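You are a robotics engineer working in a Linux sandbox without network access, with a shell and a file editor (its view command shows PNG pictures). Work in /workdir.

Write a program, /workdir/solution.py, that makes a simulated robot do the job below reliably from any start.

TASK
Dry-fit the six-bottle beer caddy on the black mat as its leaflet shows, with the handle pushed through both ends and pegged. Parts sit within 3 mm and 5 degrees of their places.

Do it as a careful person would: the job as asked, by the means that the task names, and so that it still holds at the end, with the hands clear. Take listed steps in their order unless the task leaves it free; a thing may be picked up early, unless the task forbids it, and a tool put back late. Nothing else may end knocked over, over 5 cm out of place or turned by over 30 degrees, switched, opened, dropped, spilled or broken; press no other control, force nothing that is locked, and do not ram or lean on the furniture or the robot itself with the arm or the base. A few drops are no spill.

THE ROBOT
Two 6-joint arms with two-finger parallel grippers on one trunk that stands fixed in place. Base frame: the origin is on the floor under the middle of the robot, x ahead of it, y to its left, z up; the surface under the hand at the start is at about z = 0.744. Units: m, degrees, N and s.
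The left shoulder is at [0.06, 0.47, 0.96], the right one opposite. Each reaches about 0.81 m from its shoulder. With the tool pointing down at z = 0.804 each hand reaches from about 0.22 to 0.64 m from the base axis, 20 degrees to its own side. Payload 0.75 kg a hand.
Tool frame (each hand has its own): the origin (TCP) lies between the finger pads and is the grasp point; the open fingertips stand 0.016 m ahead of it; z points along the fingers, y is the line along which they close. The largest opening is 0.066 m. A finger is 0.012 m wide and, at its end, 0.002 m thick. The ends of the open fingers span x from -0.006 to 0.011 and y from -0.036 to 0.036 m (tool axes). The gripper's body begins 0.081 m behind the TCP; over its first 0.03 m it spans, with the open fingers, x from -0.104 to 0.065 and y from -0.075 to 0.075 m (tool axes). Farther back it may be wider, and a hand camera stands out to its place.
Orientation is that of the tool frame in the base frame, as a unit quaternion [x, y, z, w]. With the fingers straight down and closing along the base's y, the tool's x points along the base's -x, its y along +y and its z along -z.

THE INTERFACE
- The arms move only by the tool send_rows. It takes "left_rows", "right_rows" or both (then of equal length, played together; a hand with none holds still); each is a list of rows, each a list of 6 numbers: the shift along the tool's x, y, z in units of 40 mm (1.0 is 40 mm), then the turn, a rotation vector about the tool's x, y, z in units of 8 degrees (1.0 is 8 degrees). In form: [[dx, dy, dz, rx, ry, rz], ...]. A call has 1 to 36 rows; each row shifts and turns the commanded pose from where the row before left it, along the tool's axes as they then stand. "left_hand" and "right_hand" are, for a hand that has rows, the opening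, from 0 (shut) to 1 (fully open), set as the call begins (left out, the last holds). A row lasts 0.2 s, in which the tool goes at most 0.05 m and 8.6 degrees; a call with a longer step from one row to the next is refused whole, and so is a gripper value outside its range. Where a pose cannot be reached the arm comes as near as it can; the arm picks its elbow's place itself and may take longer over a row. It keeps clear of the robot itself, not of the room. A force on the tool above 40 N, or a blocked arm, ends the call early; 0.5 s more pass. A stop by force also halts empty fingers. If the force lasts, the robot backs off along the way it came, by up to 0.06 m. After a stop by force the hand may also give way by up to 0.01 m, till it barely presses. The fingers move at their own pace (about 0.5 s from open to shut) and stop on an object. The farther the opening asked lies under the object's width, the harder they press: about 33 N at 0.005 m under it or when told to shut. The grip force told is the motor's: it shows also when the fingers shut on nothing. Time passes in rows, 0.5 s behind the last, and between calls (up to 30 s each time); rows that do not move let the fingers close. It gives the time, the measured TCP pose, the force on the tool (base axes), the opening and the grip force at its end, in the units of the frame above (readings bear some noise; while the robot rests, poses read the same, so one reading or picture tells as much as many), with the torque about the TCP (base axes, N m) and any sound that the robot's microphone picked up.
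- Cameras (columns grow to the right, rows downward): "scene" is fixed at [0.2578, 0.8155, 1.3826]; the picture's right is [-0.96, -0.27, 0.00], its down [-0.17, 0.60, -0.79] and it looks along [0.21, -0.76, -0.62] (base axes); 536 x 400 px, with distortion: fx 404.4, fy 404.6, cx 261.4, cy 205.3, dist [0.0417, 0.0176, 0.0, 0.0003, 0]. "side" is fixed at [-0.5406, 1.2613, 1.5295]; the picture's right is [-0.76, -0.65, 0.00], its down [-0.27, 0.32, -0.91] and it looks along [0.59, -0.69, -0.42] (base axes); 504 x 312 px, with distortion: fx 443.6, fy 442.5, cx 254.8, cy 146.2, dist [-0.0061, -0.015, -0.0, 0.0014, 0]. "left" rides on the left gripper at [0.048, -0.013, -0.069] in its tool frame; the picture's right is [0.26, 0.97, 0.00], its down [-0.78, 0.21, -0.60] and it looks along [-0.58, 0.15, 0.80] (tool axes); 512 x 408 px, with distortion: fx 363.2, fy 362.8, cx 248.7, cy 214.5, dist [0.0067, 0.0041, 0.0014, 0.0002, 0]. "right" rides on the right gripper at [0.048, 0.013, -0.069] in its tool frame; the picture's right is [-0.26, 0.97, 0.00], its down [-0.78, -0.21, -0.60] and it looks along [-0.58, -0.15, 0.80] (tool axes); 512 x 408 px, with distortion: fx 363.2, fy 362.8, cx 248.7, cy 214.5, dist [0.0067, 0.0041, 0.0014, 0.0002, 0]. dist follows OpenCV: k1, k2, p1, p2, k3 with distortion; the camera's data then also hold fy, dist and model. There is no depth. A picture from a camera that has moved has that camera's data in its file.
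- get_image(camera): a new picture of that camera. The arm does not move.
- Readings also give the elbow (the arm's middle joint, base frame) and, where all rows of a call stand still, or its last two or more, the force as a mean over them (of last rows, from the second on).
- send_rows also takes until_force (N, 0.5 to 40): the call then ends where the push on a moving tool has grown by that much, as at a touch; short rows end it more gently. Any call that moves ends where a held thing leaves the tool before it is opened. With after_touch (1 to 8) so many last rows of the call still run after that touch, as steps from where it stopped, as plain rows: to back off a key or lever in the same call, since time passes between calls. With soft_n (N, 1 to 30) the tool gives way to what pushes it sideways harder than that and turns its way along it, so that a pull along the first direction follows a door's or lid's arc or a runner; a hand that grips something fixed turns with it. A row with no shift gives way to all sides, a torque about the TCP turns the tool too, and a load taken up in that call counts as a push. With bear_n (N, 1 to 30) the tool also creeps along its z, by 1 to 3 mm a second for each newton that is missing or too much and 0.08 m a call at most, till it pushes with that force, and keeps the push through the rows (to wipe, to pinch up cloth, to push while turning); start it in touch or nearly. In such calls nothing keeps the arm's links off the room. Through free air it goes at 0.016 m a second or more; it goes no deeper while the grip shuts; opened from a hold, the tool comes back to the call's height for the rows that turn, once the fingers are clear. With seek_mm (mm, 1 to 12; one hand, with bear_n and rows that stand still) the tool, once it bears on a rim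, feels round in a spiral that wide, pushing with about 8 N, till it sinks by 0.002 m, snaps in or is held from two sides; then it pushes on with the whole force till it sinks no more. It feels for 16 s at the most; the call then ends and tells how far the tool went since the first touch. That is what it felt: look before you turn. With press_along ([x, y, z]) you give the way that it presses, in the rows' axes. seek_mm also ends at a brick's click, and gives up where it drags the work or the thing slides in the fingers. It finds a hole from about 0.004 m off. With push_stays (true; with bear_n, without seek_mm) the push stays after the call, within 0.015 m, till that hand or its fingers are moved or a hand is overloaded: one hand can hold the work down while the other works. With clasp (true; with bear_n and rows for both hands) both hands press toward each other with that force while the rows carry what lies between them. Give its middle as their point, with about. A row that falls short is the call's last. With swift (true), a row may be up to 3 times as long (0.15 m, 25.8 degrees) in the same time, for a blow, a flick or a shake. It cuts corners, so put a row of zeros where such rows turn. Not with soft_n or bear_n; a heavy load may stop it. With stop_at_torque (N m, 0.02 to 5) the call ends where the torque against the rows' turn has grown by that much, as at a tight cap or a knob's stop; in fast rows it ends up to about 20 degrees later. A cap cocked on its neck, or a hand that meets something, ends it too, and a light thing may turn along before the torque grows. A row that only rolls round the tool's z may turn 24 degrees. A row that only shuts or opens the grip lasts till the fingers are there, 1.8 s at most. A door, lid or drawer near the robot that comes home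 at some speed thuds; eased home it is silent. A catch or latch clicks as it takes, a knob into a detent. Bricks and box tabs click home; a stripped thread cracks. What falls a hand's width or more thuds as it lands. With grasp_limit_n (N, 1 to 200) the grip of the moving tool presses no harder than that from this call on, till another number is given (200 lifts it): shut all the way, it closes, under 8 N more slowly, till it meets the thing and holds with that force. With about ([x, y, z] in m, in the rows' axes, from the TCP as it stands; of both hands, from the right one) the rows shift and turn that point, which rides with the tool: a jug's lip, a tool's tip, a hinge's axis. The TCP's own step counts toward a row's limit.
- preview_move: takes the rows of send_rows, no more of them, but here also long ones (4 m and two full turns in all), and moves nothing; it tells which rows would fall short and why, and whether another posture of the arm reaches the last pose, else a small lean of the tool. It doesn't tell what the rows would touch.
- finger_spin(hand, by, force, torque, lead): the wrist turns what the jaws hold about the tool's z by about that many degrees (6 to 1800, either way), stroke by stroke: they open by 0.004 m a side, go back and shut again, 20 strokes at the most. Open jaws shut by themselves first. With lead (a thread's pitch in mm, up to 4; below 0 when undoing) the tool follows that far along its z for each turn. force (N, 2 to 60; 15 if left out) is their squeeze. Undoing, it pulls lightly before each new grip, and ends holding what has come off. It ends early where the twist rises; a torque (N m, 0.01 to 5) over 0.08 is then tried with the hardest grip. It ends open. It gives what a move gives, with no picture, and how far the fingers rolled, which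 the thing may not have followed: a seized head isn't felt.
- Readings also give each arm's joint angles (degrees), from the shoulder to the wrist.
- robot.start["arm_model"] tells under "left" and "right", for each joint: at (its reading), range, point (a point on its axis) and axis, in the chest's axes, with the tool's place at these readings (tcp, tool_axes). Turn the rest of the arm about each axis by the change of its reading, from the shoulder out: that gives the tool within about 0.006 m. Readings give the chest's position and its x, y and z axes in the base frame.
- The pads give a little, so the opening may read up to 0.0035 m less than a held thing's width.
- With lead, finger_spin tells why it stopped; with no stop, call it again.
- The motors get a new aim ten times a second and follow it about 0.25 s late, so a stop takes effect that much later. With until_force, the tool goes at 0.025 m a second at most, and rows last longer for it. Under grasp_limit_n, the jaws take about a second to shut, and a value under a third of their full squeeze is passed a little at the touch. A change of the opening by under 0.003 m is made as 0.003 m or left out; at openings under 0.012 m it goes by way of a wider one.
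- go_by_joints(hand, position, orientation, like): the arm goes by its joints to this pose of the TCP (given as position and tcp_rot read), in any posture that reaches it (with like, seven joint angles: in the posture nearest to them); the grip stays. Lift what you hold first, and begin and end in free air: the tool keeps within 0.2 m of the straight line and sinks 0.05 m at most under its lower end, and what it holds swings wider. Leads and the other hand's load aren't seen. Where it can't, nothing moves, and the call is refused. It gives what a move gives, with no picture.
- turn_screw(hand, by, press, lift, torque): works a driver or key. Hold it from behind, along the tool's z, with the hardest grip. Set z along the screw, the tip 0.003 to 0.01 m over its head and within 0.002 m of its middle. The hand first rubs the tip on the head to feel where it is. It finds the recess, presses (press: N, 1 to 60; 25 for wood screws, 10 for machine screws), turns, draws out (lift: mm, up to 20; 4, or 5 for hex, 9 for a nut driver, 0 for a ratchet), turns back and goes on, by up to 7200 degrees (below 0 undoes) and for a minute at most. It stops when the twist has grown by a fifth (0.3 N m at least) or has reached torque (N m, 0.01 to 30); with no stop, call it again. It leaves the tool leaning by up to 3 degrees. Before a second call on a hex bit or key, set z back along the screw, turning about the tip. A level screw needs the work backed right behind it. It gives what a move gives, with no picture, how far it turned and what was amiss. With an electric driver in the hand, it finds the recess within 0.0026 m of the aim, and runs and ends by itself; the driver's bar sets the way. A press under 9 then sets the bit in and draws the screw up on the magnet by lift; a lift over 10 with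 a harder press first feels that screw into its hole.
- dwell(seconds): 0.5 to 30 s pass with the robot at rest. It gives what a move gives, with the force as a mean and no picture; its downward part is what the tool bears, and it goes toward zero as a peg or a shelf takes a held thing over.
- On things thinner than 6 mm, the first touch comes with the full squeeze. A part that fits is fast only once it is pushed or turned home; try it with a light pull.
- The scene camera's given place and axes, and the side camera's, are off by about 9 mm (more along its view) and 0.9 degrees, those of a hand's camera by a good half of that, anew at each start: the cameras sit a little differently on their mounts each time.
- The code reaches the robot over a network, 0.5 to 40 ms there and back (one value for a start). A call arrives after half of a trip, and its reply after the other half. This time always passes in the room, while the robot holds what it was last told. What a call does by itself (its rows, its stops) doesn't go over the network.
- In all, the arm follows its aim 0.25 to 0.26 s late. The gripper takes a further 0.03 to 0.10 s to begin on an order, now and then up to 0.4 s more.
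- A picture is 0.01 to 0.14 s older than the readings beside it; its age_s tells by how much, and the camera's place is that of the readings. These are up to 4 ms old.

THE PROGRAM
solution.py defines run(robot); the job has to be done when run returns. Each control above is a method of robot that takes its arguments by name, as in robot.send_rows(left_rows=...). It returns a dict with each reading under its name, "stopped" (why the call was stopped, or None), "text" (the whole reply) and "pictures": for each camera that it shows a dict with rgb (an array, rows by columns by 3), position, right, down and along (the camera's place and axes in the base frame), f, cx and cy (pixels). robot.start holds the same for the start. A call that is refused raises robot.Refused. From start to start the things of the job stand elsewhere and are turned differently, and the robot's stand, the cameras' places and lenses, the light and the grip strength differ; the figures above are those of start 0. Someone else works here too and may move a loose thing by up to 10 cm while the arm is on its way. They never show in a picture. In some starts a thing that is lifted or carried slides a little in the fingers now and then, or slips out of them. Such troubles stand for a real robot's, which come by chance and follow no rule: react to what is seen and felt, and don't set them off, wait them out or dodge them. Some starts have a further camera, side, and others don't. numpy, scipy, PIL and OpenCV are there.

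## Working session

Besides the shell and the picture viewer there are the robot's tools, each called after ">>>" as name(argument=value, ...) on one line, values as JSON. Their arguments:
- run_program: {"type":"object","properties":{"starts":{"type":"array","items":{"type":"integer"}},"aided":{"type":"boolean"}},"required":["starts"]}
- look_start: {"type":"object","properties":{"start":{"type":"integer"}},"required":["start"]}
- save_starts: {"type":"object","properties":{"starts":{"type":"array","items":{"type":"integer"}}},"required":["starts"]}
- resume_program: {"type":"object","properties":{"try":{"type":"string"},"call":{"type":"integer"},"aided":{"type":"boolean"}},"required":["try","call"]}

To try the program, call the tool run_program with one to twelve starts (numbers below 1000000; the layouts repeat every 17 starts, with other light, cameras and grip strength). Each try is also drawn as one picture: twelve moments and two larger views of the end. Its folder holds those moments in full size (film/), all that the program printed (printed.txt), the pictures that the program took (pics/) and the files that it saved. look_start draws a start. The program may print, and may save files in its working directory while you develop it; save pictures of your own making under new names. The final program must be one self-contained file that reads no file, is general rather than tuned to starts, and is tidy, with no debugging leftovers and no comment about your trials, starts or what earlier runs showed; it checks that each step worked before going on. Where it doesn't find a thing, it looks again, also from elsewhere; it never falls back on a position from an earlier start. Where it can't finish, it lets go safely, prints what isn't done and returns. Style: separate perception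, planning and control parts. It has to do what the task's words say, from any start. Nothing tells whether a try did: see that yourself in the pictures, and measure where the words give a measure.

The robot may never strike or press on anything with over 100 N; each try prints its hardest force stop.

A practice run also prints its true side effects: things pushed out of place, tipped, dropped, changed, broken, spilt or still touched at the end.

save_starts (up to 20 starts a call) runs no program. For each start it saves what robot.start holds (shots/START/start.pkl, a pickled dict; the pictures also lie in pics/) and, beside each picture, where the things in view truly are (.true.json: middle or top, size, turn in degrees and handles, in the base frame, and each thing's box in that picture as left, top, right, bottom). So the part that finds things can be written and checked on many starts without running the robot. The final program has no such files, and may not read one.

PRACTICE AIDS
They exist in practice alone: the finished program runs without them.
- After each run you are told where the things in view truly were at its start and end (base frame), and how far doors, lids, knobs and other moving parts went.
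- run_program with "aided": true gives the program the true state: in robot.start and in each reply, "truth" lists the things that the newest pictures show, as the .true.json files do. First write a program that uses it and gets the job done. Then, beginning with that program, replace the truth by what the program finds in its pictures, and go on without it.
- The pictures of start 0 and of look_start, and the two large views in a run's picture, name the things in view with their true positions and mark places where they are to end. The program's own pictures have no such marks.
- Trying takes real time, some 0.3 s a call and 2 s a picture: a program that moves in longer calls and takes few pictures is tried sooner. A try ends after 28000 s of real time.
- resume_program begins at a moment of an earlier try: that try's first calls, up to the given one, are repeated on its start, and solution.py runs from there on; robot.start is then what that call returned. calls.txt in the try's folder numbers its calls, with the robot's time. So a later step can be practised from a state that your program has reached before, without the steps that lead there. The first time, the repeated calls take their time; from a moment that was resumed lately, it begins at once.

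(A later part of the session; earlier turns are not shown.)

```bash
cd /workdir && ls && wc -l src/* && cat dev/cfg && ls runs | tail -30
```

```text
build.py
dev
grid.py
mont.py
pics
runs
shots
sol_dev_028.py
sol_dev_033.py
solution.py
src
src_bak_ctx10
src_bak_ctx11
src_bak_ctx6
src_bak_ctx7
src_bak_ctx8
src_bak_ctx9
start0
up.py
v
   124 src/a_math.py
   236 src/b_shape.py
   117 src/bb_robot.py
   131 src/bc_kit.py
   184 src/c_view.py
   327 src/d_belief.py
   294 src/e_track.py
   195 src/f_find.py
   142 src/g_space.py
   278 src/h_fit.py
   313 src/i_grip.py
   133 src/j_look.py
   165 src/k_drive.py
   162 src/l_crew.py
   338 src/m_work.py
   176 src/n_job.py
  3315 total
dict()
020_start13
020_start7
021_start1
021_start9
022_start35
022_start41
022_start47
022_start60
023_start35
024_start44
024_start52
025_start2
026_start2
027_start44
028_start44
029_start102
029_start111
029_start113
029_start115
030_start113
031_start113
032_start113
033_start103
033_start105
033_start106
033_start107
033_start108
033_start110
```

```bash
cd /workdir && cat src/m_work.py
```

```text
# ---------------------------------------------------------------- control: taking, handing over and fitting a part

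class Handling:
    """Brings one part into one place."""

    SLIDE = spread((0.7, 0.2, 0.7), (0.4, 1.2, 0.4))  # how a part may shift between the pads when it is pushed

    def __init__(self, crew, part):
        self.crew, self.world, self.part, self.planner = crew, crew.world, part, Planner(crew.world, part)

    @property
    def pads(self):
        return self.part.parent.pose @ frame(place=PAD)

    def look(self, hand):
        return self.crew.look(hand.name, self.part)

    def way_off(self, hand, grip, width):
        """A straight way of the fingers off the part, as tool poses in its axes, and how wide they can open on it."""
        pose, others = self.part.pose, [Space.arm_of(self.world.other(hand), margin=0)]
        lines, _ = self.planner.exits(self.planner.space(hand, width, others), (pose @ grip)[None], grip[None], Planner.GRACE)
        tools = np.array([pose @ grip, *lines[0]])
        widths = width + np.array([0, 6, 12, 20]) * MM
        room = np.array([(self.planner.space(hand, each, others).clearance(hand.linkage.joints(tools), 8 * MM).min(),
                          hand.linkage.hand(each + SPARE).at(tools).clearance(self.part.boxes, 3 * MM).min()) for each in widths])
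        return inv(pose) @ lines[0], widths[np.all(room >= room[0] - 0.5 * MM, 1)][-1] + SPARE

    def approach(self, hold):
        """Brings the open hand before the part and looks. Gives the way in, or None if the part is not where that led."""
        part, hand = self.part, hold.hand
        line, opening = self.way_off(hand, hold.grip, hold.width)
        aim = part.pose @ hold.grip
        q = hand.linkage.joints(part.pose @ line[-1])
        wide = self.crew.space(hand, FULL_OPEN, []).clearance(q) > 15 * MM
        self.crew.go(hand, q, FULL_OPEN if wide else opening, np.array([aim, part.pose @ line[1]]))
        part.trust = np.minimum(part.trust, 0.5)
        self.look(hand)
        if part.trust[0] < 0.5 or part.sureness < 0:
            raise Trouble(f"the {part.kind.name} is not where it was")
        space = self.planner.space(hand, hold.width)
        free = space.reach(part.pose @ np.array([hold.grip, *line]), MM)[1] > -2 * Planner.GRACE
        return (line, opening) if free and norm(gap(aim, part.pose @ hold.grip) / spread(20, 15)) < 1 else None

    def take(self, hold):
        """Shuts a hand on the part, wherever that rests or is held. Tells whether the plan still held."""
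        part, hand, drive = self.part, hold.hand, self.crew.drives[hold.hand]
        way = self.approach(hold)
        if way is None:
            return False
        line, opening = way
        tools = part.pose @ line
        try:
            drive.glide(tools[-2::-1], 12 * MM, opening)
            at = part.pose @ hold.grip @ frame(place=PAD)
            if Question(self.world, part, (hand, at, spread(1.0, 1.5))).doubt() > 1:
                self.look(hand)
            drive.glide([part.pose @ hold.grip], 5 * MM)
            drive.settle(part.pose @ hold.grip, at, spread((1.5, 1, 1), 1.5), 2)
            drive.clasp(hold.fitting.squeeze if hold.fitting else FULL_SQUEEZE)
            if not max(hold.width - 4.5 * MM, EMPTY) < hand.opening < hold.width + 2.5 * MM:
                raise Trouble(f"the fingers missed the {part.kind.name}")
        except Trouble:
            part.trust[:] = 0
            drive.grip(opening)
            drive.glide(tools[1:], 12 * MM)
            raise
        if part.parent is self.world.bench:
            part.rest = part.value
        part.attach(hand)
        part.disturb(spread((0.5, 4, 0.5), (3, 0.7, 3)), self.pads)
        misses = gap(np.eye(4), inv(self.pads) @ hand.pose @ inv(hold.grip) @ inv(part.pose) @ self.pads)
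        part.constrain(hand, self.pads, misses, spread((np.inf, 0.4, np.inf), (1, np.inf, 1)))
        return True

    def pick(self, hold):
        if self.take(hold) and not self.planner.begun:
            self.crew.drives[hold.hand].glide(hold.way[-2::-1] @ inv(hold.way[-1]) @ hold.hand.pose, 10 * MM)
            self.part.disturb(self.SLIDE, self.pads)

    def carry(self, pose, further=()):
        hand = self.part.parent
        self.crew.go(hand, hand.linkage.joints(pose @ inv(self.part.value)), further=[each @ inv(self.part.value) for each in further])

    def leave(self, hand, width):
        """Opens the fingers and draws them off the part."""
        drive, (line, opening) = self.crew.drives[hand], self.way_off(hand, inv(self.part.pose) @ hand.pose, width)
        drive.grip(opening)
        if hand.opening < opening - 2 * MM:  # the fingers are wedged in a gap
            drive.grip(hand.opening - 3.2 * MM)
        drive.glide(self.part.pose @ line[:3], 12 * MM)

    def hand_over(self, giver, taker):
        self.carry(taker.pose, [taker.pose])
        if self.take(taker):
            self.leave(giver.hand, giver.width)
            self.part.disturb(self.SLIDE, self.pads)

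    def release(self):
        """Leaves the part loose where it is; it may tip a little."""
        hand = self.part.parent
        self.part.attach(self.world.bench)
        self.leave(hand, hand.opening + 2 * MM)
        self.part.trust[:] = 0
        self.part.disturb(spread((1.5, 1, 2), (1, 3.5, 1.5)))

    def lay_down(self, pose):
        self.carry(moved(pose, 0.06 * EZ))
        self.move([moved(pose, -2 * MM * EZ)], 5 * MM, free=False)
        self.release()

    def put_down(self):
        if self.part.kind is HANDLE and threaded(self.world):
            return self.release()
        hand = self.part.parent
        cost, pose = self.planner.resting_place(Hold(hand, inv(self.part.value), hand.opening + 2 * MM))
        if not np.isfinite(cost):
            raise NoWay(f"there is no room to put the {self.part.kind.name} down")
        return self.lay_down(pose)

    def move(self, poses, pace, free=True):
        self.crew.drives[self.part.parent].glide(np.array(poses) @ inv(self.part.value), pace, free=free)
        self.swivel()

    def swivel(self):
        """A part that is held lightly while it is in a joint turns between the pads as the joint leads it."""
        if self.planner.begun:
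            fitting = self.planner.fittings[0]
            support, point = fitting.mates[0]
            joint = fitting.seat() @ frame(place=point)
            self.part.disturb(spread((1, 0.2, 0.3), (0.3, 1.5, 1.5)), frame(self.part.pose[:3, :3], self.pads[:3, 3]))
            misses = np.r_[local(self.part.pose, joint[:3, 3]) + 0.4 * MM * EZ, np.zeros(3)]
            self.part.constrain(support, joint, misses, spread((np.inf, 0.6, 0.6), np.inf))

    def question(self, fitting, stage):
        support, point = fitting.mates[stage.mate]
        at, ignored = fitting.seat(stage.mate) @ frame(place=point), np.full(3, np.inf)
        return Question(self.world, self.part, (support, at, np.r_[stage.tolerance[:3], ignored]),
                        (self.world.floor, at, np.r_[ignored, stage.tolerance[3:]]))

    def watch(self, fitting, stage, used):
        """Brings the idle hand's camera to where it will see the start of a stage best, out of the part's way."""
        hand, grip = self.part.parent, inv(self.part.value)
        room = self.crew.sweep(hand, np.array([hand.pose, *fitting.outline() @ grip]))
        with supposing(self.world, hand, hand.linkage.joints(fitting.seat(stage.mate) @ stage.path[0] @ grip)):
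            q = self.crew.post(self.world.other(hand), self.question(fitting, stage), room, used)
        self.crew.stand(self.world.other(hand), q)

    def sight(self, fitting, stage):
        """Looks, if need be from several sides, until the part and the caddy are both plainly seen."""
        part, watcher, used = self.part, self.world.other(self.part.parent), []
        part.trust[:] = 0
        for _ in range(4):
            self.watch(fitting, stage, used)
            sighting = self.look(watcher)
            if min(sighting.evidence[part].support[0], sighting.total(self.world.family(self.world.floor)).support[0]) > 0.3:
                for eye in (watcher, part.parent):
                    if part.sureness < 1:
                        self.look(eye)
                if part.sureness >= 1:
                    return
            used.append(sighting.camera.pose[:3, 3])
            part.disturb(self.SLIDE * 3, self.pads)
        raise Trouble(f"the {part.kind.name} or the caddy is not seen where it should be")

    def line_up(self, fitting, stage):
        """Brings the part to the start of a stage, as exactly as that needs."""
        hand, watcher = self.part.parent, self.world.other(self.part.parent)
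        self.sight(fitting, stage)
        if not np.isfinite(self.planner.present_cost([fitting], np.eye(4)[None], 3 * Planner.GRACE)[0]):
            raise Trouble(f"the {self.part.kind.name} has shifted too far in the fingers")
        if norm(fitting.sockets()[0] - fitting.mates[0][1]) > fitting.leeway:
            raise Trouble(f"the {fitting.mates[0][0].kind.name} has shifted")
        self.move([fitting.seat(stage.mate) @ stage.path[0]], 8 * MM)
        for eye in (watcher, hand):
            if self.question(fitting, stage).doubt() > 1:
                self.look(eye)
        if self.part.sureness < 1 or self.question(fitting, stage).doubt() > 1.7:
            with suppress(NoWay):
                self.watch(fitting, stage, [self.world.cameras[watcher.name].pose[:3, 3]])
            self.look(watcher)
        for again in (True, True, False):
            at, before = self.question(fitting, stage).terms[0][1], hand.pose
            self.crew.drives[hand].settle(fitting.seat(stage.mate) @ stage.path[0] @ inv(self.part.value), at, stage.tolerance * 1.2)
            self.swivel()
            if not again or norm(apply(hand.pose @ inv(before), at[:3, 3]) - at[:3, 3]) < 1.5 * MM:
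                return
            self.look(watcher)

    def remainder(self, fitting, stage):
        """Looks how far the part has stayed short of the end of a stage, and how far it has gone astray."""
        self.part.disturb(self.SLIDE, self.pads)
        self.jostle()
        sighting = self.look(self.world.other(self.part.parent))
        if sighting.total(self.world.family(self.world.floor)).support[0] < 0.15:
            raise Trouble("the caddy has been pushed out of place")
        points = np.clip(local(stage.path[-1], np.array([point for _, point in fitting.mates])), self.part.shape.low, self.part.shape.high)
        misses = apply(stage.path[-1], points) - local(fitting.seat(stage.mate), apply(self.part.pose, points))
        return np.max(misses @ stage.way), norm(np.cross(misses, stage.way)).max()

    def stroke(self, fitting, stage):
        """Moves the part along a stage's path, and presses on where the joint guides it. Tells whether it got there."""
        guided, drive = stage.tolerance is None, self.crew.drives[self.part.parent]
        self.move(fitting.seat(stage.mate) @ np.array(stage.path[1:]), 6 * MM if guided else 2 * MM, free=False)
        short, astray = self.remainder(fitting, stage)
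        for limit in np.array([14, 9, 5] * guided) * MM:
            if stage.slack < abs(short) < limit and astray < stage.play:
                push = fitting.seat(stage.mate)[:3, :3] @ stage.way * np.clip(short, -5 * MM, 5 * MM)
                drive.send([moved(drive.aim, push * share) for share in (0.5, 1, 1)])
                short, astray = self.remainder(fitting, stage)
        return short < max(stage.slack, 2 * MM) and astray < 1.5 * stage.play

    def jostle(self):
        """Allows for what a touch may have done to the caddy."""
        self.world.floor.disturb(spread((0.3, 0.3, 0), (0, 0, 0.15)))
        leans = {PANEL: 0.7, LONG: 0.3 if self.world.fitted(SHORT) else 2}
        for part in self.world.fitted():
            if part is not self.world.floor:
                part.disturb(spread((2.5 if part.kind in SLIDING else 0.1, 0.1, 0.1), (leans.get(part.kind, 0.3), 0.05, 0.05)))
                if part is not self.part:
                    part.confine()

    def tip_up(self, hand, seat, width):
        """Leads a leaning part upright between the loosened fingers, until it stays so."""
        part, drive, beyond = self.part, self.crew.drives[hand], 0.0
        point = local(part.pose, apply(hand.pose, PAD)) * [1, 0, 1]
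        for _ in range(6):
            lean = local(seat, apply(part.pose, point))[1]
            if abs(lean) < 3 * MM:
                return
            beyond -= np.sign(lean) * 2 * MM
            drive.grip(width + 7 * MM)
            drive.glide([moved(hand.pose, apply(seat, point + beyond * EY) - apply(hand.pose, PAD))], 3 * MM)
            drive.grip(width + 22 * MM)
            part.reset(seat, spread(0.5, (7, 0.3, 0.4)))
            self.look(self.world.other(hand))

    def drag(self, hand, target):
        """Takes the floor by one end and brings that end to where it is in the target pose."""
        floor, drive = self.part, self.crew.drives[hand]
        holds = self.planner.holds(hand, self.planner.options(hand, floor.pose[None]))
        if not holds:
            return
        hold = min(holds.values(), key=lambda each: each.cost)
        end = apply(hold.grip, PAD)
        if norm((apply(floor.pose, end) - apply(target, end))[:2]) < 1.5 * MM:
            return
        if not self.take(hold):
            return
        along = np.sign(end[0]) * (apply(target, end) - apply(floor.pose, end * [-1.05, 1, 1]))
        turn = about(apply(floor.pose, end), rz(np.arctan2(along[1], along[0]) - heading(floor.pose)))
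        height, tool = floor.pose[2, 3], moved(turn @ hand.pose, (apply(target, end) - apply(floor.pose, end)) * [1, 1, 0])
        drive.glide([moved(hand.pose, 5 * MM * EZ), moved(tool, 5 * MM * EZ)], 2 * MM, free=False)
        for _ in range(3):
            miss = (tool[:3, 3] - hand.pose[:3, 3]) * [1, 1, 0]
            if norm(miss) > 0.8 * MM:
                drive.send([moved(drive.aim, miss * share) for share in (0.5, 1, 1)])
        drive.glide([tool], 2 * MM, free=False)
        floor.attach(self.world.bench)
        floor.reset(frame(rz(heading(floor.pose)), (*floor.pose[:2, 3], height)), spread((2, 2, 0.3), (0.1, 0.1, 1)))
        self.leave(hand, hold.width)
        self.crew.stand(hand, self.crew.post(hand, Question(self.world, floor, (self.world.mat, floor.pose, spread(1, 0.3)))))
        self.look(hand)

    def attempt(self, fitting, numbers, wiggle):
        """Lines the part up for some stages and goes through them, or else back to their start."""
        self.line_up(fitting, fitting.stages(wiggle)[numbers[0]])
        stages = [fitting.stages(wiggle)[number] for number in numbers]
        for done, stage in enumerate(stages):
            if not self.stroke(fitting, stage):
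                starts = [fitting.seat(each.mate) @ each.path[0] for each in stages[done::-1]]
                self.move([*starts, moved(starts[-1], -4 * MM * fitting.seat()[:3, :3] @ stage.way)], 6 * MM, free=False)
                self.jostle()
                return False
        return True

    def insert(self, fitting):
        stages = fitting.stages(0)
        starts = [number for number, stage in enumerate(stages) if stage.tolerance is not None]
        for numbers in map(range, starts, starts[1:] + [len(stages)]):
            if not any(self.attempt(fitting, numbers, wiggle) for wiggle in (2, 2.5, 3, 3.5)):
                raise Trouble(f"the {self.part.kind.name} does not go in")

    def back_out(self, fitting):
        self.move(fitting.way_to(self.part.pose)[0][-2::-1], 6 * MM, free=False)
        self.jostle()

    def leave_seated(self, hold):
        part, fitting = self.part, hold.fitting
        part.attach(self.world.floor)
        part.place, part.trust[:] = fitting.place, 0
        if part.kind is LONG:
            self.tip_up(hold.hand, fitting.seat(), hold.width)
        self.leave(hold.hand, hold.width)
        self.jostle()
        seat = fitting.seat() @ shift(x=local(fitting.seat(), part.pose[:3, 3])[0] * (part.kind in SLIDING))
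        for pose in (seat, part.pose):  # it has slid home, or it has stuck
            part.reset(pose, spread((1.5 if part.kind in SLIDING else 0.5, 0.5, 0.5), (1.5, 0.3, 0.4)))
            if not self.look(self.world.other(hold.hand)).evidence[part].against:
                return
            part.trust[:] = 0
        part.reset(seat, spread((1, 1, 2), 1.5))

    def fit(self, hold):
        part, fitting = self.part, hold.fitting
        part.relabel(inv(hold.twin))
        outline = fitting.outline()
        if fitting.begun:
            self.move(outline[:1], 6 * MM, free=False)
        else:
            self.carry(outline[0], outline[1::2])
        try:
            self.insert(fitting)
        except Trouble:
            if not (part.lost or fitting.begun):
                self.back_out(fitting)
            raise
        if fitting.halfway:
            self.release()
            self.look(self.world.other(hold.hand))
        else:
            self.leave_seated(hold)

    def run(self, fittings, place):
        for _ in range(14):
            holds = self.planner.plan(fittings(self.world, place))
            if self.part.parent is not holds[0].hand:
                self.pick(holds[0])
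            elif len(holds) > 1:
                self.hand_over(*holds)
            elif holds[0].fitting:
                self.fit(holds[0])
            else:
                self.lay_down(holds[0].pose)
            if self.part.place is not None:
                return
        raise NoWay(f"no good grip was found on the {self.part.kind.name}")
```

```bash
cd /workdir && cat src/n_job.py src/h_fit.py
```

```text
# ---------------------------------------------------------------- control: the whole job

def first_look(robot):
    """Finds the bench; if the first pictures do not show it, from higher up."""
    start = robot.start
    for _ in range(4):
        support, world, sightings = first_sight(start)
        if support > 0.42:
            return world, sightings
        rows = [[0, 0, -0.4, 0, 0, 0.5]] * 2 + [[0] * 6]
        start = robot.send_rows(left_rows=rows, right_rows=rows)
        start["pictures"] = {name: robot.get_image(camera=name)["pictures"][name] for name in robot.start["pictures"]}
    raise Trouble("the kit was not found")


class Job:
    """Follows the leaflet, and mends what goes wrong on the way."""

    TRIES = 14
    ASKEW = 3.7 * DEG  # the turn of the floor on the mat that brings the far slots within reach

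    def __init__(self, robot):
        self.world, self.sightings = first_look(robot)
        self.crew = Crew(robot, self.world)

    def persist(self, step, *arguments):
        upset = False
        for _ in range(self.TRIES):
            try:
                if upset:
                    self.recover()
                return step(*arguments)
            except (Trouble, self.crew.robot.Refused, ValueError) as trouble:
                print("Trouble:", trouble)
                upset = not isinstance(trouble, NoWay)
        raise Trouble("too many tries have failed")

    def recover(self):
        """Opens the fingers that hold nothing, and looks at the caddy and at what is held."""
        for hand, drive in self.crew.drives.items():
            if drive.shut and not self.world.held(hand):
                drive.grip(hand.opening + SPARE)
        self.world.floor.disturb(spread((1, 1, 0), (0, 0, 0.5)))
        for hand in self.world.hands.values():
            part = self.world.held(hand)
            if part:
                part.disturb(Handling.SLIDE * 3, hand.pose @ frame(place=PAD))
                self.crew.look(hand.name, part)

    def take_stock(self, parts):
        sightings, self.sightings = self.sightings, []
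        Search(self.crew, sightings).run(parts)

    def survey(self):
        for sighting in self.sightings:
            if sighting.name in HANDS:
                sighting.review()
        self.take_stock(self.world.parts())

    def set_floor(self):
        world = self.world
        side = 1 if world.bench.pose[1, 3] > 0.04 else -1
        for _ in range(4):
            self.take_stock([world.floor])
            if world.floor.lost:
                raise Trouble("the floor was not found")
            target = world.mat.pose @ shift(x=-MM) @ frame(rz(side * self.ASKEW)) @ ON_MAT
            if world.floor.pose[:3, 0] @ target[:3, 0] < 0:
                world.floor.relabel(FLOOR.twins[1])
            ends = np.outer([1, -1], [0.125, 0, 0])
            misses = norm((apply(world.floor.pose, ends) - apply(target, ends))[:, :2])
            if misses.max() < 1.8 * MM:
                return
            for hand, miss in zip(("right", "left"), misses):
                if miss > 1.5 * MM:
                    Handling(self.crew, world.floor).drag(world.hands[hand], target)

    def adopt(self, part, place):
        """Counts a part as fitted if it sits in a place, and otherwise as loose. The joints hold it along and across."""
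        step, twin = misfit(self.world, part, place)
        along, pitch = {HANDLE: (3.5, 2.5), PEG: (20, 10)}.get(part.kind, (5, 2.5))
        sits = not part.lost and np.all(np.abs(step) < spread((along, 3.5, 2.8), (10, pitch, 10)))
        if part.place is not None and not sits:
            part.trust[:] = 0
        part.attach(self.world.floor if sits else self.world.bench)
        part.place = place if sits else None
        if sits:
            part.relabel(twin)
        return sits

    def choose(self, kind, failed):
        """The part to take next: first one that is in the way, and rather not one that has others on it or has failed."""
        def cost(part):
            others = Boxes.join([TABLE, *[each.boxes for each in self.world.loose() if each is not part and not each.lost]])
            buried = part.shape.boxes.at(moved(part.pose, 25 * MM * EZ)).clearance(others, 0) < 0
            in_the_way = part.boxes.clearance(CADDY.at(self.world.floor.pose), 0) < 0
            return not in_the_way, failed.count(part) + 1.5 * buried

        parts = [part for part in self.world.loose(kind) if not part.lost]
        if not parts:
            raise Trouble(f"no {kind.name} was found")
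        return min(parts, key=cost)

    def fill(self, kind, fittings, place, failed):
        world = self.world
        if kind is PEG:
            self.fill(HANDLE, handle_fittings, *HANDLE.places, [])
        part = next((part for part in world.parts(kind) if isinstance(part.parent, Hand) or part.place is place), None)
        if part is None:
            self.take_stock([part for part in world.loose() if not (part.lost and part.sought and part.kind is not kind)])
            if any(self.adopt(part, place) for part in world.loose(kind)):
                return
            part = self.choose(kind, failed)
        if part.place is None:
            for hand in world.hands.values():
                if world.held(hand) not in (None, part):
                    self.crew.rest(hand)
            handling = Handling(self.crew, part)
            try:
                handling.run(fittings, place)
            except NoWay:
                failed.append(part)
                part.trust[:] = 0
                if failed.count(part) % 3 == 0 and isinstance(part.parent, Hand):
                    handling.put_down()
                raise
        Search(self.crew).check(part)
        if not self.adopt(part, place):
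            raise Trouble(f"the {kind.name} does not sit in its place")

    def inspect(self):
        """Looks at the caddy from both ends."""
        for hand in self.world.idle():
            panel = min(self.world.fitted(PANEL), key=lambda each: norm(each.pose[:3, 3] - hand.linkage.shoulder))
            self.crew.inspect(panel)

    def let_go(self):
        for hand in self.world.hands.values():
            if self.world.held(hand):
                Handling(self.crew, self.world.held(hand)).put_down()
        for hand in self.world.hands.values():
            self.crew.rest(hand)

    def steps(self):
        return [(self.survey,), (self.set_floor,),
                *[(self.fill, kind, fittings, kind.places[k], []) for kind, fittings, numbers in STEPS for k in numbers],
                (self.inspect,)]

    def report(self):
        faults = [f"one {part.kind.name} is not fitted" for part in self.world.parts() if part.place is None]
        for part in self.world.fitted():
            distance, angle = norm(misfit(self.world, part, part.place, part.shape.middle)[0].reshape(2, 3))
            if distance > 3 * MM or angle > 5 * DEG + np.pi / len(part.kind.twins) * (part.kind is PEG):
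                faults.append(f"one {part.kind.name} sits {distance / MM:.1f} mm and {angle / DEG:.1f} degrees off")
        print("Not done: " + "; ".join(faults) if faults else "The caddy is assembled.")

    def run(self):
        try:
            for step in self.steps():
                self.persist(*step)
        except Trouble as trouble:
            print("Giving up:", trouble)
        with suppress(Trouble):
            self.persist(self.let_go)
        self.report()


def run(robot):
    try:
        job = Job(robot)
    except Trouble as trouble:
        print("Nothing is done:", trouble)
    else:
        job.run()


# ---------------------------------------------------------------- planning: how each part goes in

def offset(point, place, turn=(0, 0, 0)):
    """A turn (degrees) about a point of a part, and then a shift (both mm)."""
    return moved(about(np.array(point) * MM, rot(np.array(turn) * DEG)), np.array(place) * MM)


def misfit(world, part, place, point=(0, 0, 0)):
    """The step from a place to a part, taken at a point of the part, and the twin of the part that is nearest."""
    errors = inv(world.floor.pose @ place) @ part.pose @ part.kind.twins
    nearest = np.argmin(norm(rotvec(errors)))
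    return np.r_[apply(errors[nearest], point) - point, rotvec(errors[nearest])], part.kind.twins[nearest]


class Stage:
    """One stroke of a fitting: the part's poses, as offsets from its seat, on the way into one support."""

    def __init__(self, mate, tolerance, path, slack, way=-EZ, play=4):
        """tolerance: of the first pose, or None where the joint guides; slack, play: how far (mm) the stroke may end short, aside."""
        self.mate, self.tolerance, self.path, self.way = mate, tolerance, path, way
        self.slack, self.play = slack * MM, play * MM


class Fitting:
    """One manner of putting a part into its place."""

    begun = False  # it begins with the part in a joint
    halfway = False  # it ends before the part is in its place
    leeway = np.inf  # how far the first support may stand from its own place
    care = 0.6  # how much a steady arm matters
    squeeze = FULL_SQUEEZE

    def __init__(self, world, place, mates, entry, stages, cost=0.0, shun=np.zeros_like):
        """mates: (support, point of the joint in the seated part's axes); stages: a function of the wiggle (mm);
        shun: the cost of holding the part, as a function of where (mm) along it."""
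        self.world, self.place, self.entry, self.stages, self.cost, self.shun = world, place, entry, stages, cost, shun
        self.mates = [(support, np.array(point) * MM) for support, point in mates]

    def sockets(self):
        """Where the joints are as the supports stand, in the axes of the place."""
        return np.array([local(self.world.floor.pose @ self.place, apply(support.pose @ inv(support.place) @ self.place, point))
                         for support, point in self.mates])

    def charge(self, grips):
        return self.cost + self.shun(grips[..., 0, 3] / MM)

    def span(self):
        return norm(np.diff(self.sockets(), axis=0)[0])

    def seat(self, mate=0):
        """The part's pose when it sits in its supports as these stand."""
        points, sockets = np.array([point for _, point in self.mates]), self.sockets()
        turn = rot(np.cross(unit(points[-1] - points[0]), unit(sockets[-1] - sockets[0])))
        return self.world.floor.pose @ self.place @ frame(turn, sockets[mate] - turn @ points[mate])

    def outline(self):
        """The part's poses from the entry on, without the wiggles."""
        poses = [self.entry]
        for pose in (pose for stage in self.stages(0) for pose in (stage.path[0], stage.path[-1])):
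            count = int(norm(gap(poses[-1], pose) / spread(35, 15)) + 0.9)
            poses += [blend(poses[-1], pose, (k + 1) / count) for k in range(count)]
        return self.seat() @ np.array([*poses[:-1], pose])

    def way_to(self, pose):
        """The outline from the entry to a pose that lies about on it, and how far off that is (1 is just tolerable)."""
        outline = self.outline()
        distances = [norm(gap(each, pose) / spread(30, 25)) for each in outline]
        return np.array([*outline[:max(np.argmin(distances), 1)], pose]), min(distances)


def panel_fittings(world, place):
    tip = (0, 0, -16)

    def stages(wiggle):
        lean = (2.5, 0, 0)
        strokes = [(0, 0, 21), (0, 0, 14.5), (0, wiggle, 13.5), (0, -wiggle, 12.5), (0, 0, 9)]
        path = [offset(tip, stroke, lean) for stroke in strokes]
        return [Stage(0, spread((1, 0.35, 2), (1, 1, 0.3)), path, 4),
                Stage(0, None, [path[-1], offset(tip, (0, 0, 6)), offset(tip, (0, 0, -2))], 4)]

    return [Fitting(world, place, [(world.floor, tip)], offset(tip, (0, 0, 45)), stages)]


def long_divider_fittings(world, place):
    """It passes between the end panels askew, and may lean toward the robot until it stands in the groove."""
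    foot = (0, 0, 0)

    def fitting(lean, skew_):
        def pose(across, up, turn=0):
            dip = 105 * abs(np.sin(turn * DEG)) * np.sin(lean * DEG)
            return offset(foot, (0, across, up + dip), (lean, 0, 0)) @ frame(rz(turn * DEG))

        def stages(wiggle):
            path = [pose(0, 12, skew_ / 5), pose(0, 11), pose(0, 4.5), pose(wiggle, 3.5), pose(-wiggle, 2.5), pose(0, 0)]
            return [Stage(0, spread((0.6, 0.5, 2), (2, 0.4, 0.4)), path, 5)]

        return Fitting(world, place, [(world.floor, foot)], pose(0, 25, skew_), stages, lean / 10)

    return [fitting(lean, skew_) for lean in (0, 8, 14, 19, 24) for skew_ in (42, -42)]


def short_divider_fittings(world, place):
    """The notches pass each other until both bottoms meet. There it takes hold of the long divider and sets it upright."""
    crossing = (0, 0, 35)

    def stages(wiggle):
        first = [(0, 0, 75), (0, 0, 69), (wiggle / 2, 0, 68), (-wiggle / 2, 0, 67), (0, 0, 66), (0, 0, 62)]
        second = [(0, 0, 39), (0, 0, 34), (wiggle / 2, wiggle / 2, 33), (-wiggle / 2, -wiggle / 2, 32), (0, 0, 31), (0, 0, 28.5)]
        first, second = ([offset(crossing, stroke) for stroke in strokes] for strokes in (first, second))
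        return [Stage(0, spread((0.8, 0.8, 2), 0.7), first, 4), Stage(0, spread((0.7, 0.7, 2), 0.8), second, 3.5),
                Stage(1, None, [second[-1], second[-1], offset(crossing, (0, 0, -1))], 3.5)]

    mates = [(world.fitted(LONG)[0], crossing), (world.floor, crossing)]
    return [Fitting(world, place, mates, offset(crossing, (0, 0, 100)), stages)]


def panel_mates(world, place, end, height):
    """The joints with both end panels, the one at the given end first."""
    panels = sorted(world.fitted(PANEL), key=lambda panel: -end * panel.place[0, 3])
    return [(panel, (side * MORTISE, 0, height - place[2, 3] / MM)) for panel, side in zip(panels, (end, -end))]


def away_from(end):
    return lambda x: 0.5 * (end * x > 10)


def spanning(end, height, along, first, second):
    """The offset of a part between the panels whose two ends are each so much (mm) aside and above the height."""
    (aside, above), (yaw, pitch) = np.add(first, second) / 2, end * np.subtract(first, second) / (2 * MORTISE) / DEG
    return offset((0, 0, 0), (end * along, aside, height + above), (0, -pitch, yaw))


def slat_fittings(world, place):
    """One tenon is lowered beside its post and laid against it, and the shoulder leans that panel outward as far as the other
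    end needs room to do the same. The posts lead the tenons into the slots. Where the hand cannot follow, the slat slides down."""
    lift, outward = 118 - place[2, 3] / MM, np.array([np.sign(place[1, 3]), 1])

    def fitting(end, drop):
        def stages(wiggle):
            spare = made.span() / MM - 2 * MORTISE
            ahead, back, beside, against = 0.5 + wiggle - spare, -1 - spare, -2.5, 1 + wiggle
            clear = min(-5, ahead)
            strokes = [(clear, (beside, 5), (beside, 14)), (clear, (beside, -8), (beside, 7)), (clear, (against, -9), (beside, 7)),
                       (ahead, (against, -9), (beside, 6)), (ahead, (against, -9), (beside, -7)),
                       (ahead, (against, -9), (against, -8)), (back, (against, -11), (against, -10)),
                       (back, (against, -22), (against, -20)), (back, (wiggle / 2, -27), (wiggle / 2, -25))]
            path = [spanning(end, lift, along, outward * first, outward * second) for along, first, second in strokes]
            seated = shift(x=-end * spare / 2 * MM, z=(drop - 1) * MM)
            lowering = [Stage(0, None, [path[-1], seated], 4)] if drop < lift - 26 else []
            return [Stage(0, spread((0.8, 1, 2), (1, 0.5, 0.35)), path, 6), *lowering]

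        entry = spanning(end, lift, 0, (0, 25), (0, 30))
        made = Fitting(world, place, panel_mates(world, place, end, 100), entry, stages, drop / 15, away_from(end))
        return made

    return [fitting(end, drop) for end in (1, -1) for drop in (*range(0, int(lift) - 30, 22), lift - 26)]


def rail_fittings(world, place):
    def fitting(end):
        def stages(wiggle):
            first = [(0, 4, 17), (0, -1.5, 12), (wiggle, -2.5, 11), (-wiggle, -3.5, 10), (0, -7, 6)]
            second = [(0, -7, 5), (0, -8, -1.5), (wiggle, -9, -2.5), (-wiggle, -9, -3.5), (0, -11, -9), (0, -16, -16)]
            return [Stage(mate, spread((0.35, 0.8, 2), (1, 0.5, 0.25)),
                          [spanning(end, 15, along, (0, a), (0, b)) for along, a, b in strokes], 4)
                    for mate, strokes in enumerate((first, second))]

        entry = spanning(end, 15, 0, (0, 25), (0, 35))
        return Fitting(world, place, panel_mates(world, place, end, 105), entry, stages, shun=away_from(end))

    return [fitting(end) for end in (1, -1)]


def rosette(radius, count):
    """Points (mm) whose joining lines criss-cross a disc near its middle, each with the share of the way."""
    angles = np.arange(count + 1) * 157 * DEG
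    return np.c_[radius * np.cos(angles), radius * np.sin(angles), np.linspace(0, 1, count + 1)]


class Threading(Fitting):
    """The handle on its way through both panels, with one end ahead. Its poses are told by where (mm) that tip has reached."""

    SEATED, BALANCED = 147.3, 147.3 - MORTISE
    care = 1.2

    def __init__(self, world, place, end, reached, stages, shun):
        first, second = panel_mates(world, place, -end, 216.1)
        self.end, self.reached = end, reached
        super().__init__(world, place, [first, (world.floor, (0, 0, 0)), second], self.pose(reached), stages, shun=shun)

    def pose(self, reached, across=0, up=0):
        """Once it is well through the first hole, the tip moves aside by a swing about that."""
        end, along = self.end, self.end * (reached - self.SEATED)
        if reached < 0:
            return offset((0, 0, 0), (along, across, up + 0.75))
        return offset((-end * MORTISE - along, 0, 0), (along, 0, 0.75), end * np.array([0, -up, across]) / (reached + MORTISE) / DEG)

    def through(self, mate, face, wiggle):
        """The tip feels for the hole in a panel's face, which leans away from it as far as it can, and goes through."""
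        depth = np.clip(11 - self.end * (self.sockets()[mate] - self.mates[mate][1])[0] / MM, 6, 13)
        feeling = [self.pose(face + depth * share, across, up) for across, up, share in rosette(wiggle, 22)]
        path = [self.pose(face - 6), *feeling, self.pose(face + depth)]
        return [Stage(mate, spread((2.5, 0.35, 0.35), 0.6), path, depth - 3, self.end * EX), *self.onward(mate, (face + 6, face + 17), 6)]

    def onward(self, mate, stops, slack):
        return [Stage(mate, None, [self.pose(a), self.pose(b)], slack, self.end * EX, 9) for a, b in zip(stops, stops[1:])]


class FirstHole(Threading):
    """The handle is pushed through one panel until it balances there."""

    halfway = True

    def __init__(self, world, place, end):
        def stages(wiggle):
            return [*self.through(0, -118, wiggle), *self.onward(0, (-99, -70, -20), 9), *self.onward(0, (-20, self.BALANCED), 5)]

        super().__init__(world, place, end, -150, stages, lambda x: np.abs(x) / 100)


class SecondHole(Threading):
    """Held lightly near its tip, so that it does not bind, the handle is led through the other panel and set in the middle."""

    begun, squeeze = True, 3

    def __init__(self, world, place, along):
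        def stages(wiggle):
            centring = Stage(1, spread((0.8, 3, 3), 3), [self.pose(self.SEATED)] * 2, 2.5, end * EX, 6)
            return [*self.through(2, 106, wiggle), *self.onward(2, (125, 142), 6), centring] if self.reached < 122 else [centring]

        end = -1 if along > 0 else 1
        super().__init__(world, place, end, self.SEATED - abs(along), stages, lambda x: np.abs(end * x - 78) / 12)

    def charge(self, grips):
        """The hand's own camera should face the tip."""
        return super().charge(grips) + 0.5 * (1 + self.end * grips[..., 0, 0])


def threaded(world):
    """Whether the handle is well on its way through the panels."""
    return np.all(np.abs(misfit(world, *world.parts(HANDLE), *HANDLE.places)[0]) < spread((160, 25, 25), 15))


def handle_fittings(world, place):
    if threaded(world):
        return [SecondHole(world, place, misfit(world, *world.parts(HANDLE), place)[0][0] / MM)]
    return [FirstHole(world, place, end) for end in (1, -1)]


def peg_fittings(world, place):
    """The peg is tilted, so that the rim of its pin dips into the bore as it is drawn across the handle. Set upright, it
    draws the handle to where its head clears the panel."""
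    tip, panel = (0, 0, -26), min(world.fitted(PANEL), key=lambda each: norm(each.place[:3, 3] - place[:3, 3]))
    outward = np.sign(place[0, 3])

    def fitting(side, drop):
        def stages(wiggle):
            strokes = [(0, wiggle, 30, 15), (0, wiggle, 24.5, 15), (0, -1, 23.5, 15), (wiggle - 1, -1.5, 23, 15),
                       (1 - wiggle, -1.5, 22.5, 15), (0, -1, 22, 12), (0, 0, 21, 5), (0, 0, 18, 0)]
            path = [offset(tip, (along, side * across, up), (side * tilt, 0, 0)) for along, across, up, tilt in strokes]
            beside = [offset(tip, (outward, 0, up)) for up in (17, 10)]
            return [Stage(0, spread((0.3, 0.5, 1), (2, 1.5, 30)), path, 5), Stage(1, None, [path[-1], *beside], 3),
                    Stage(2, None, [beside[-1], shift(z=drop * MM)], 4)]

        mates = [(support, tip) for support in (world.fitted(HANDLE)[0], panel, world.floor)]
        made = Fitting(world, place, mates, offset(tip, (0, 0, 55), (side * 15, 0, 0)), stages, drop / 10)
        made.leeway, made.care = 4.5 * MM, 1.5
        return made

    return [fitting(side, drop) for side in (1, -1) for drop in (1, 6, 10)]


# The leaflet's steps after the floor: a kind, its fittings, and which of its places are filled, the far ones first.
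STEPS = [(PANEL, panel_fittings, (0, 1)), (LONG, long_divider_fittings, (0,)), (SHORT, short_divider_fittings, (0, 1)),
         (PALE, slat_fittings, (0, 1)), (RED, slat_fittings, (0, 1)), (PALE, slat_fittings, (2, 3)),
         (RAIL, rail_fittings, (0, 1)), (HANDLE, handle_fittings, (0,)), (PEG, peg_fittings, (0, 1))]
```

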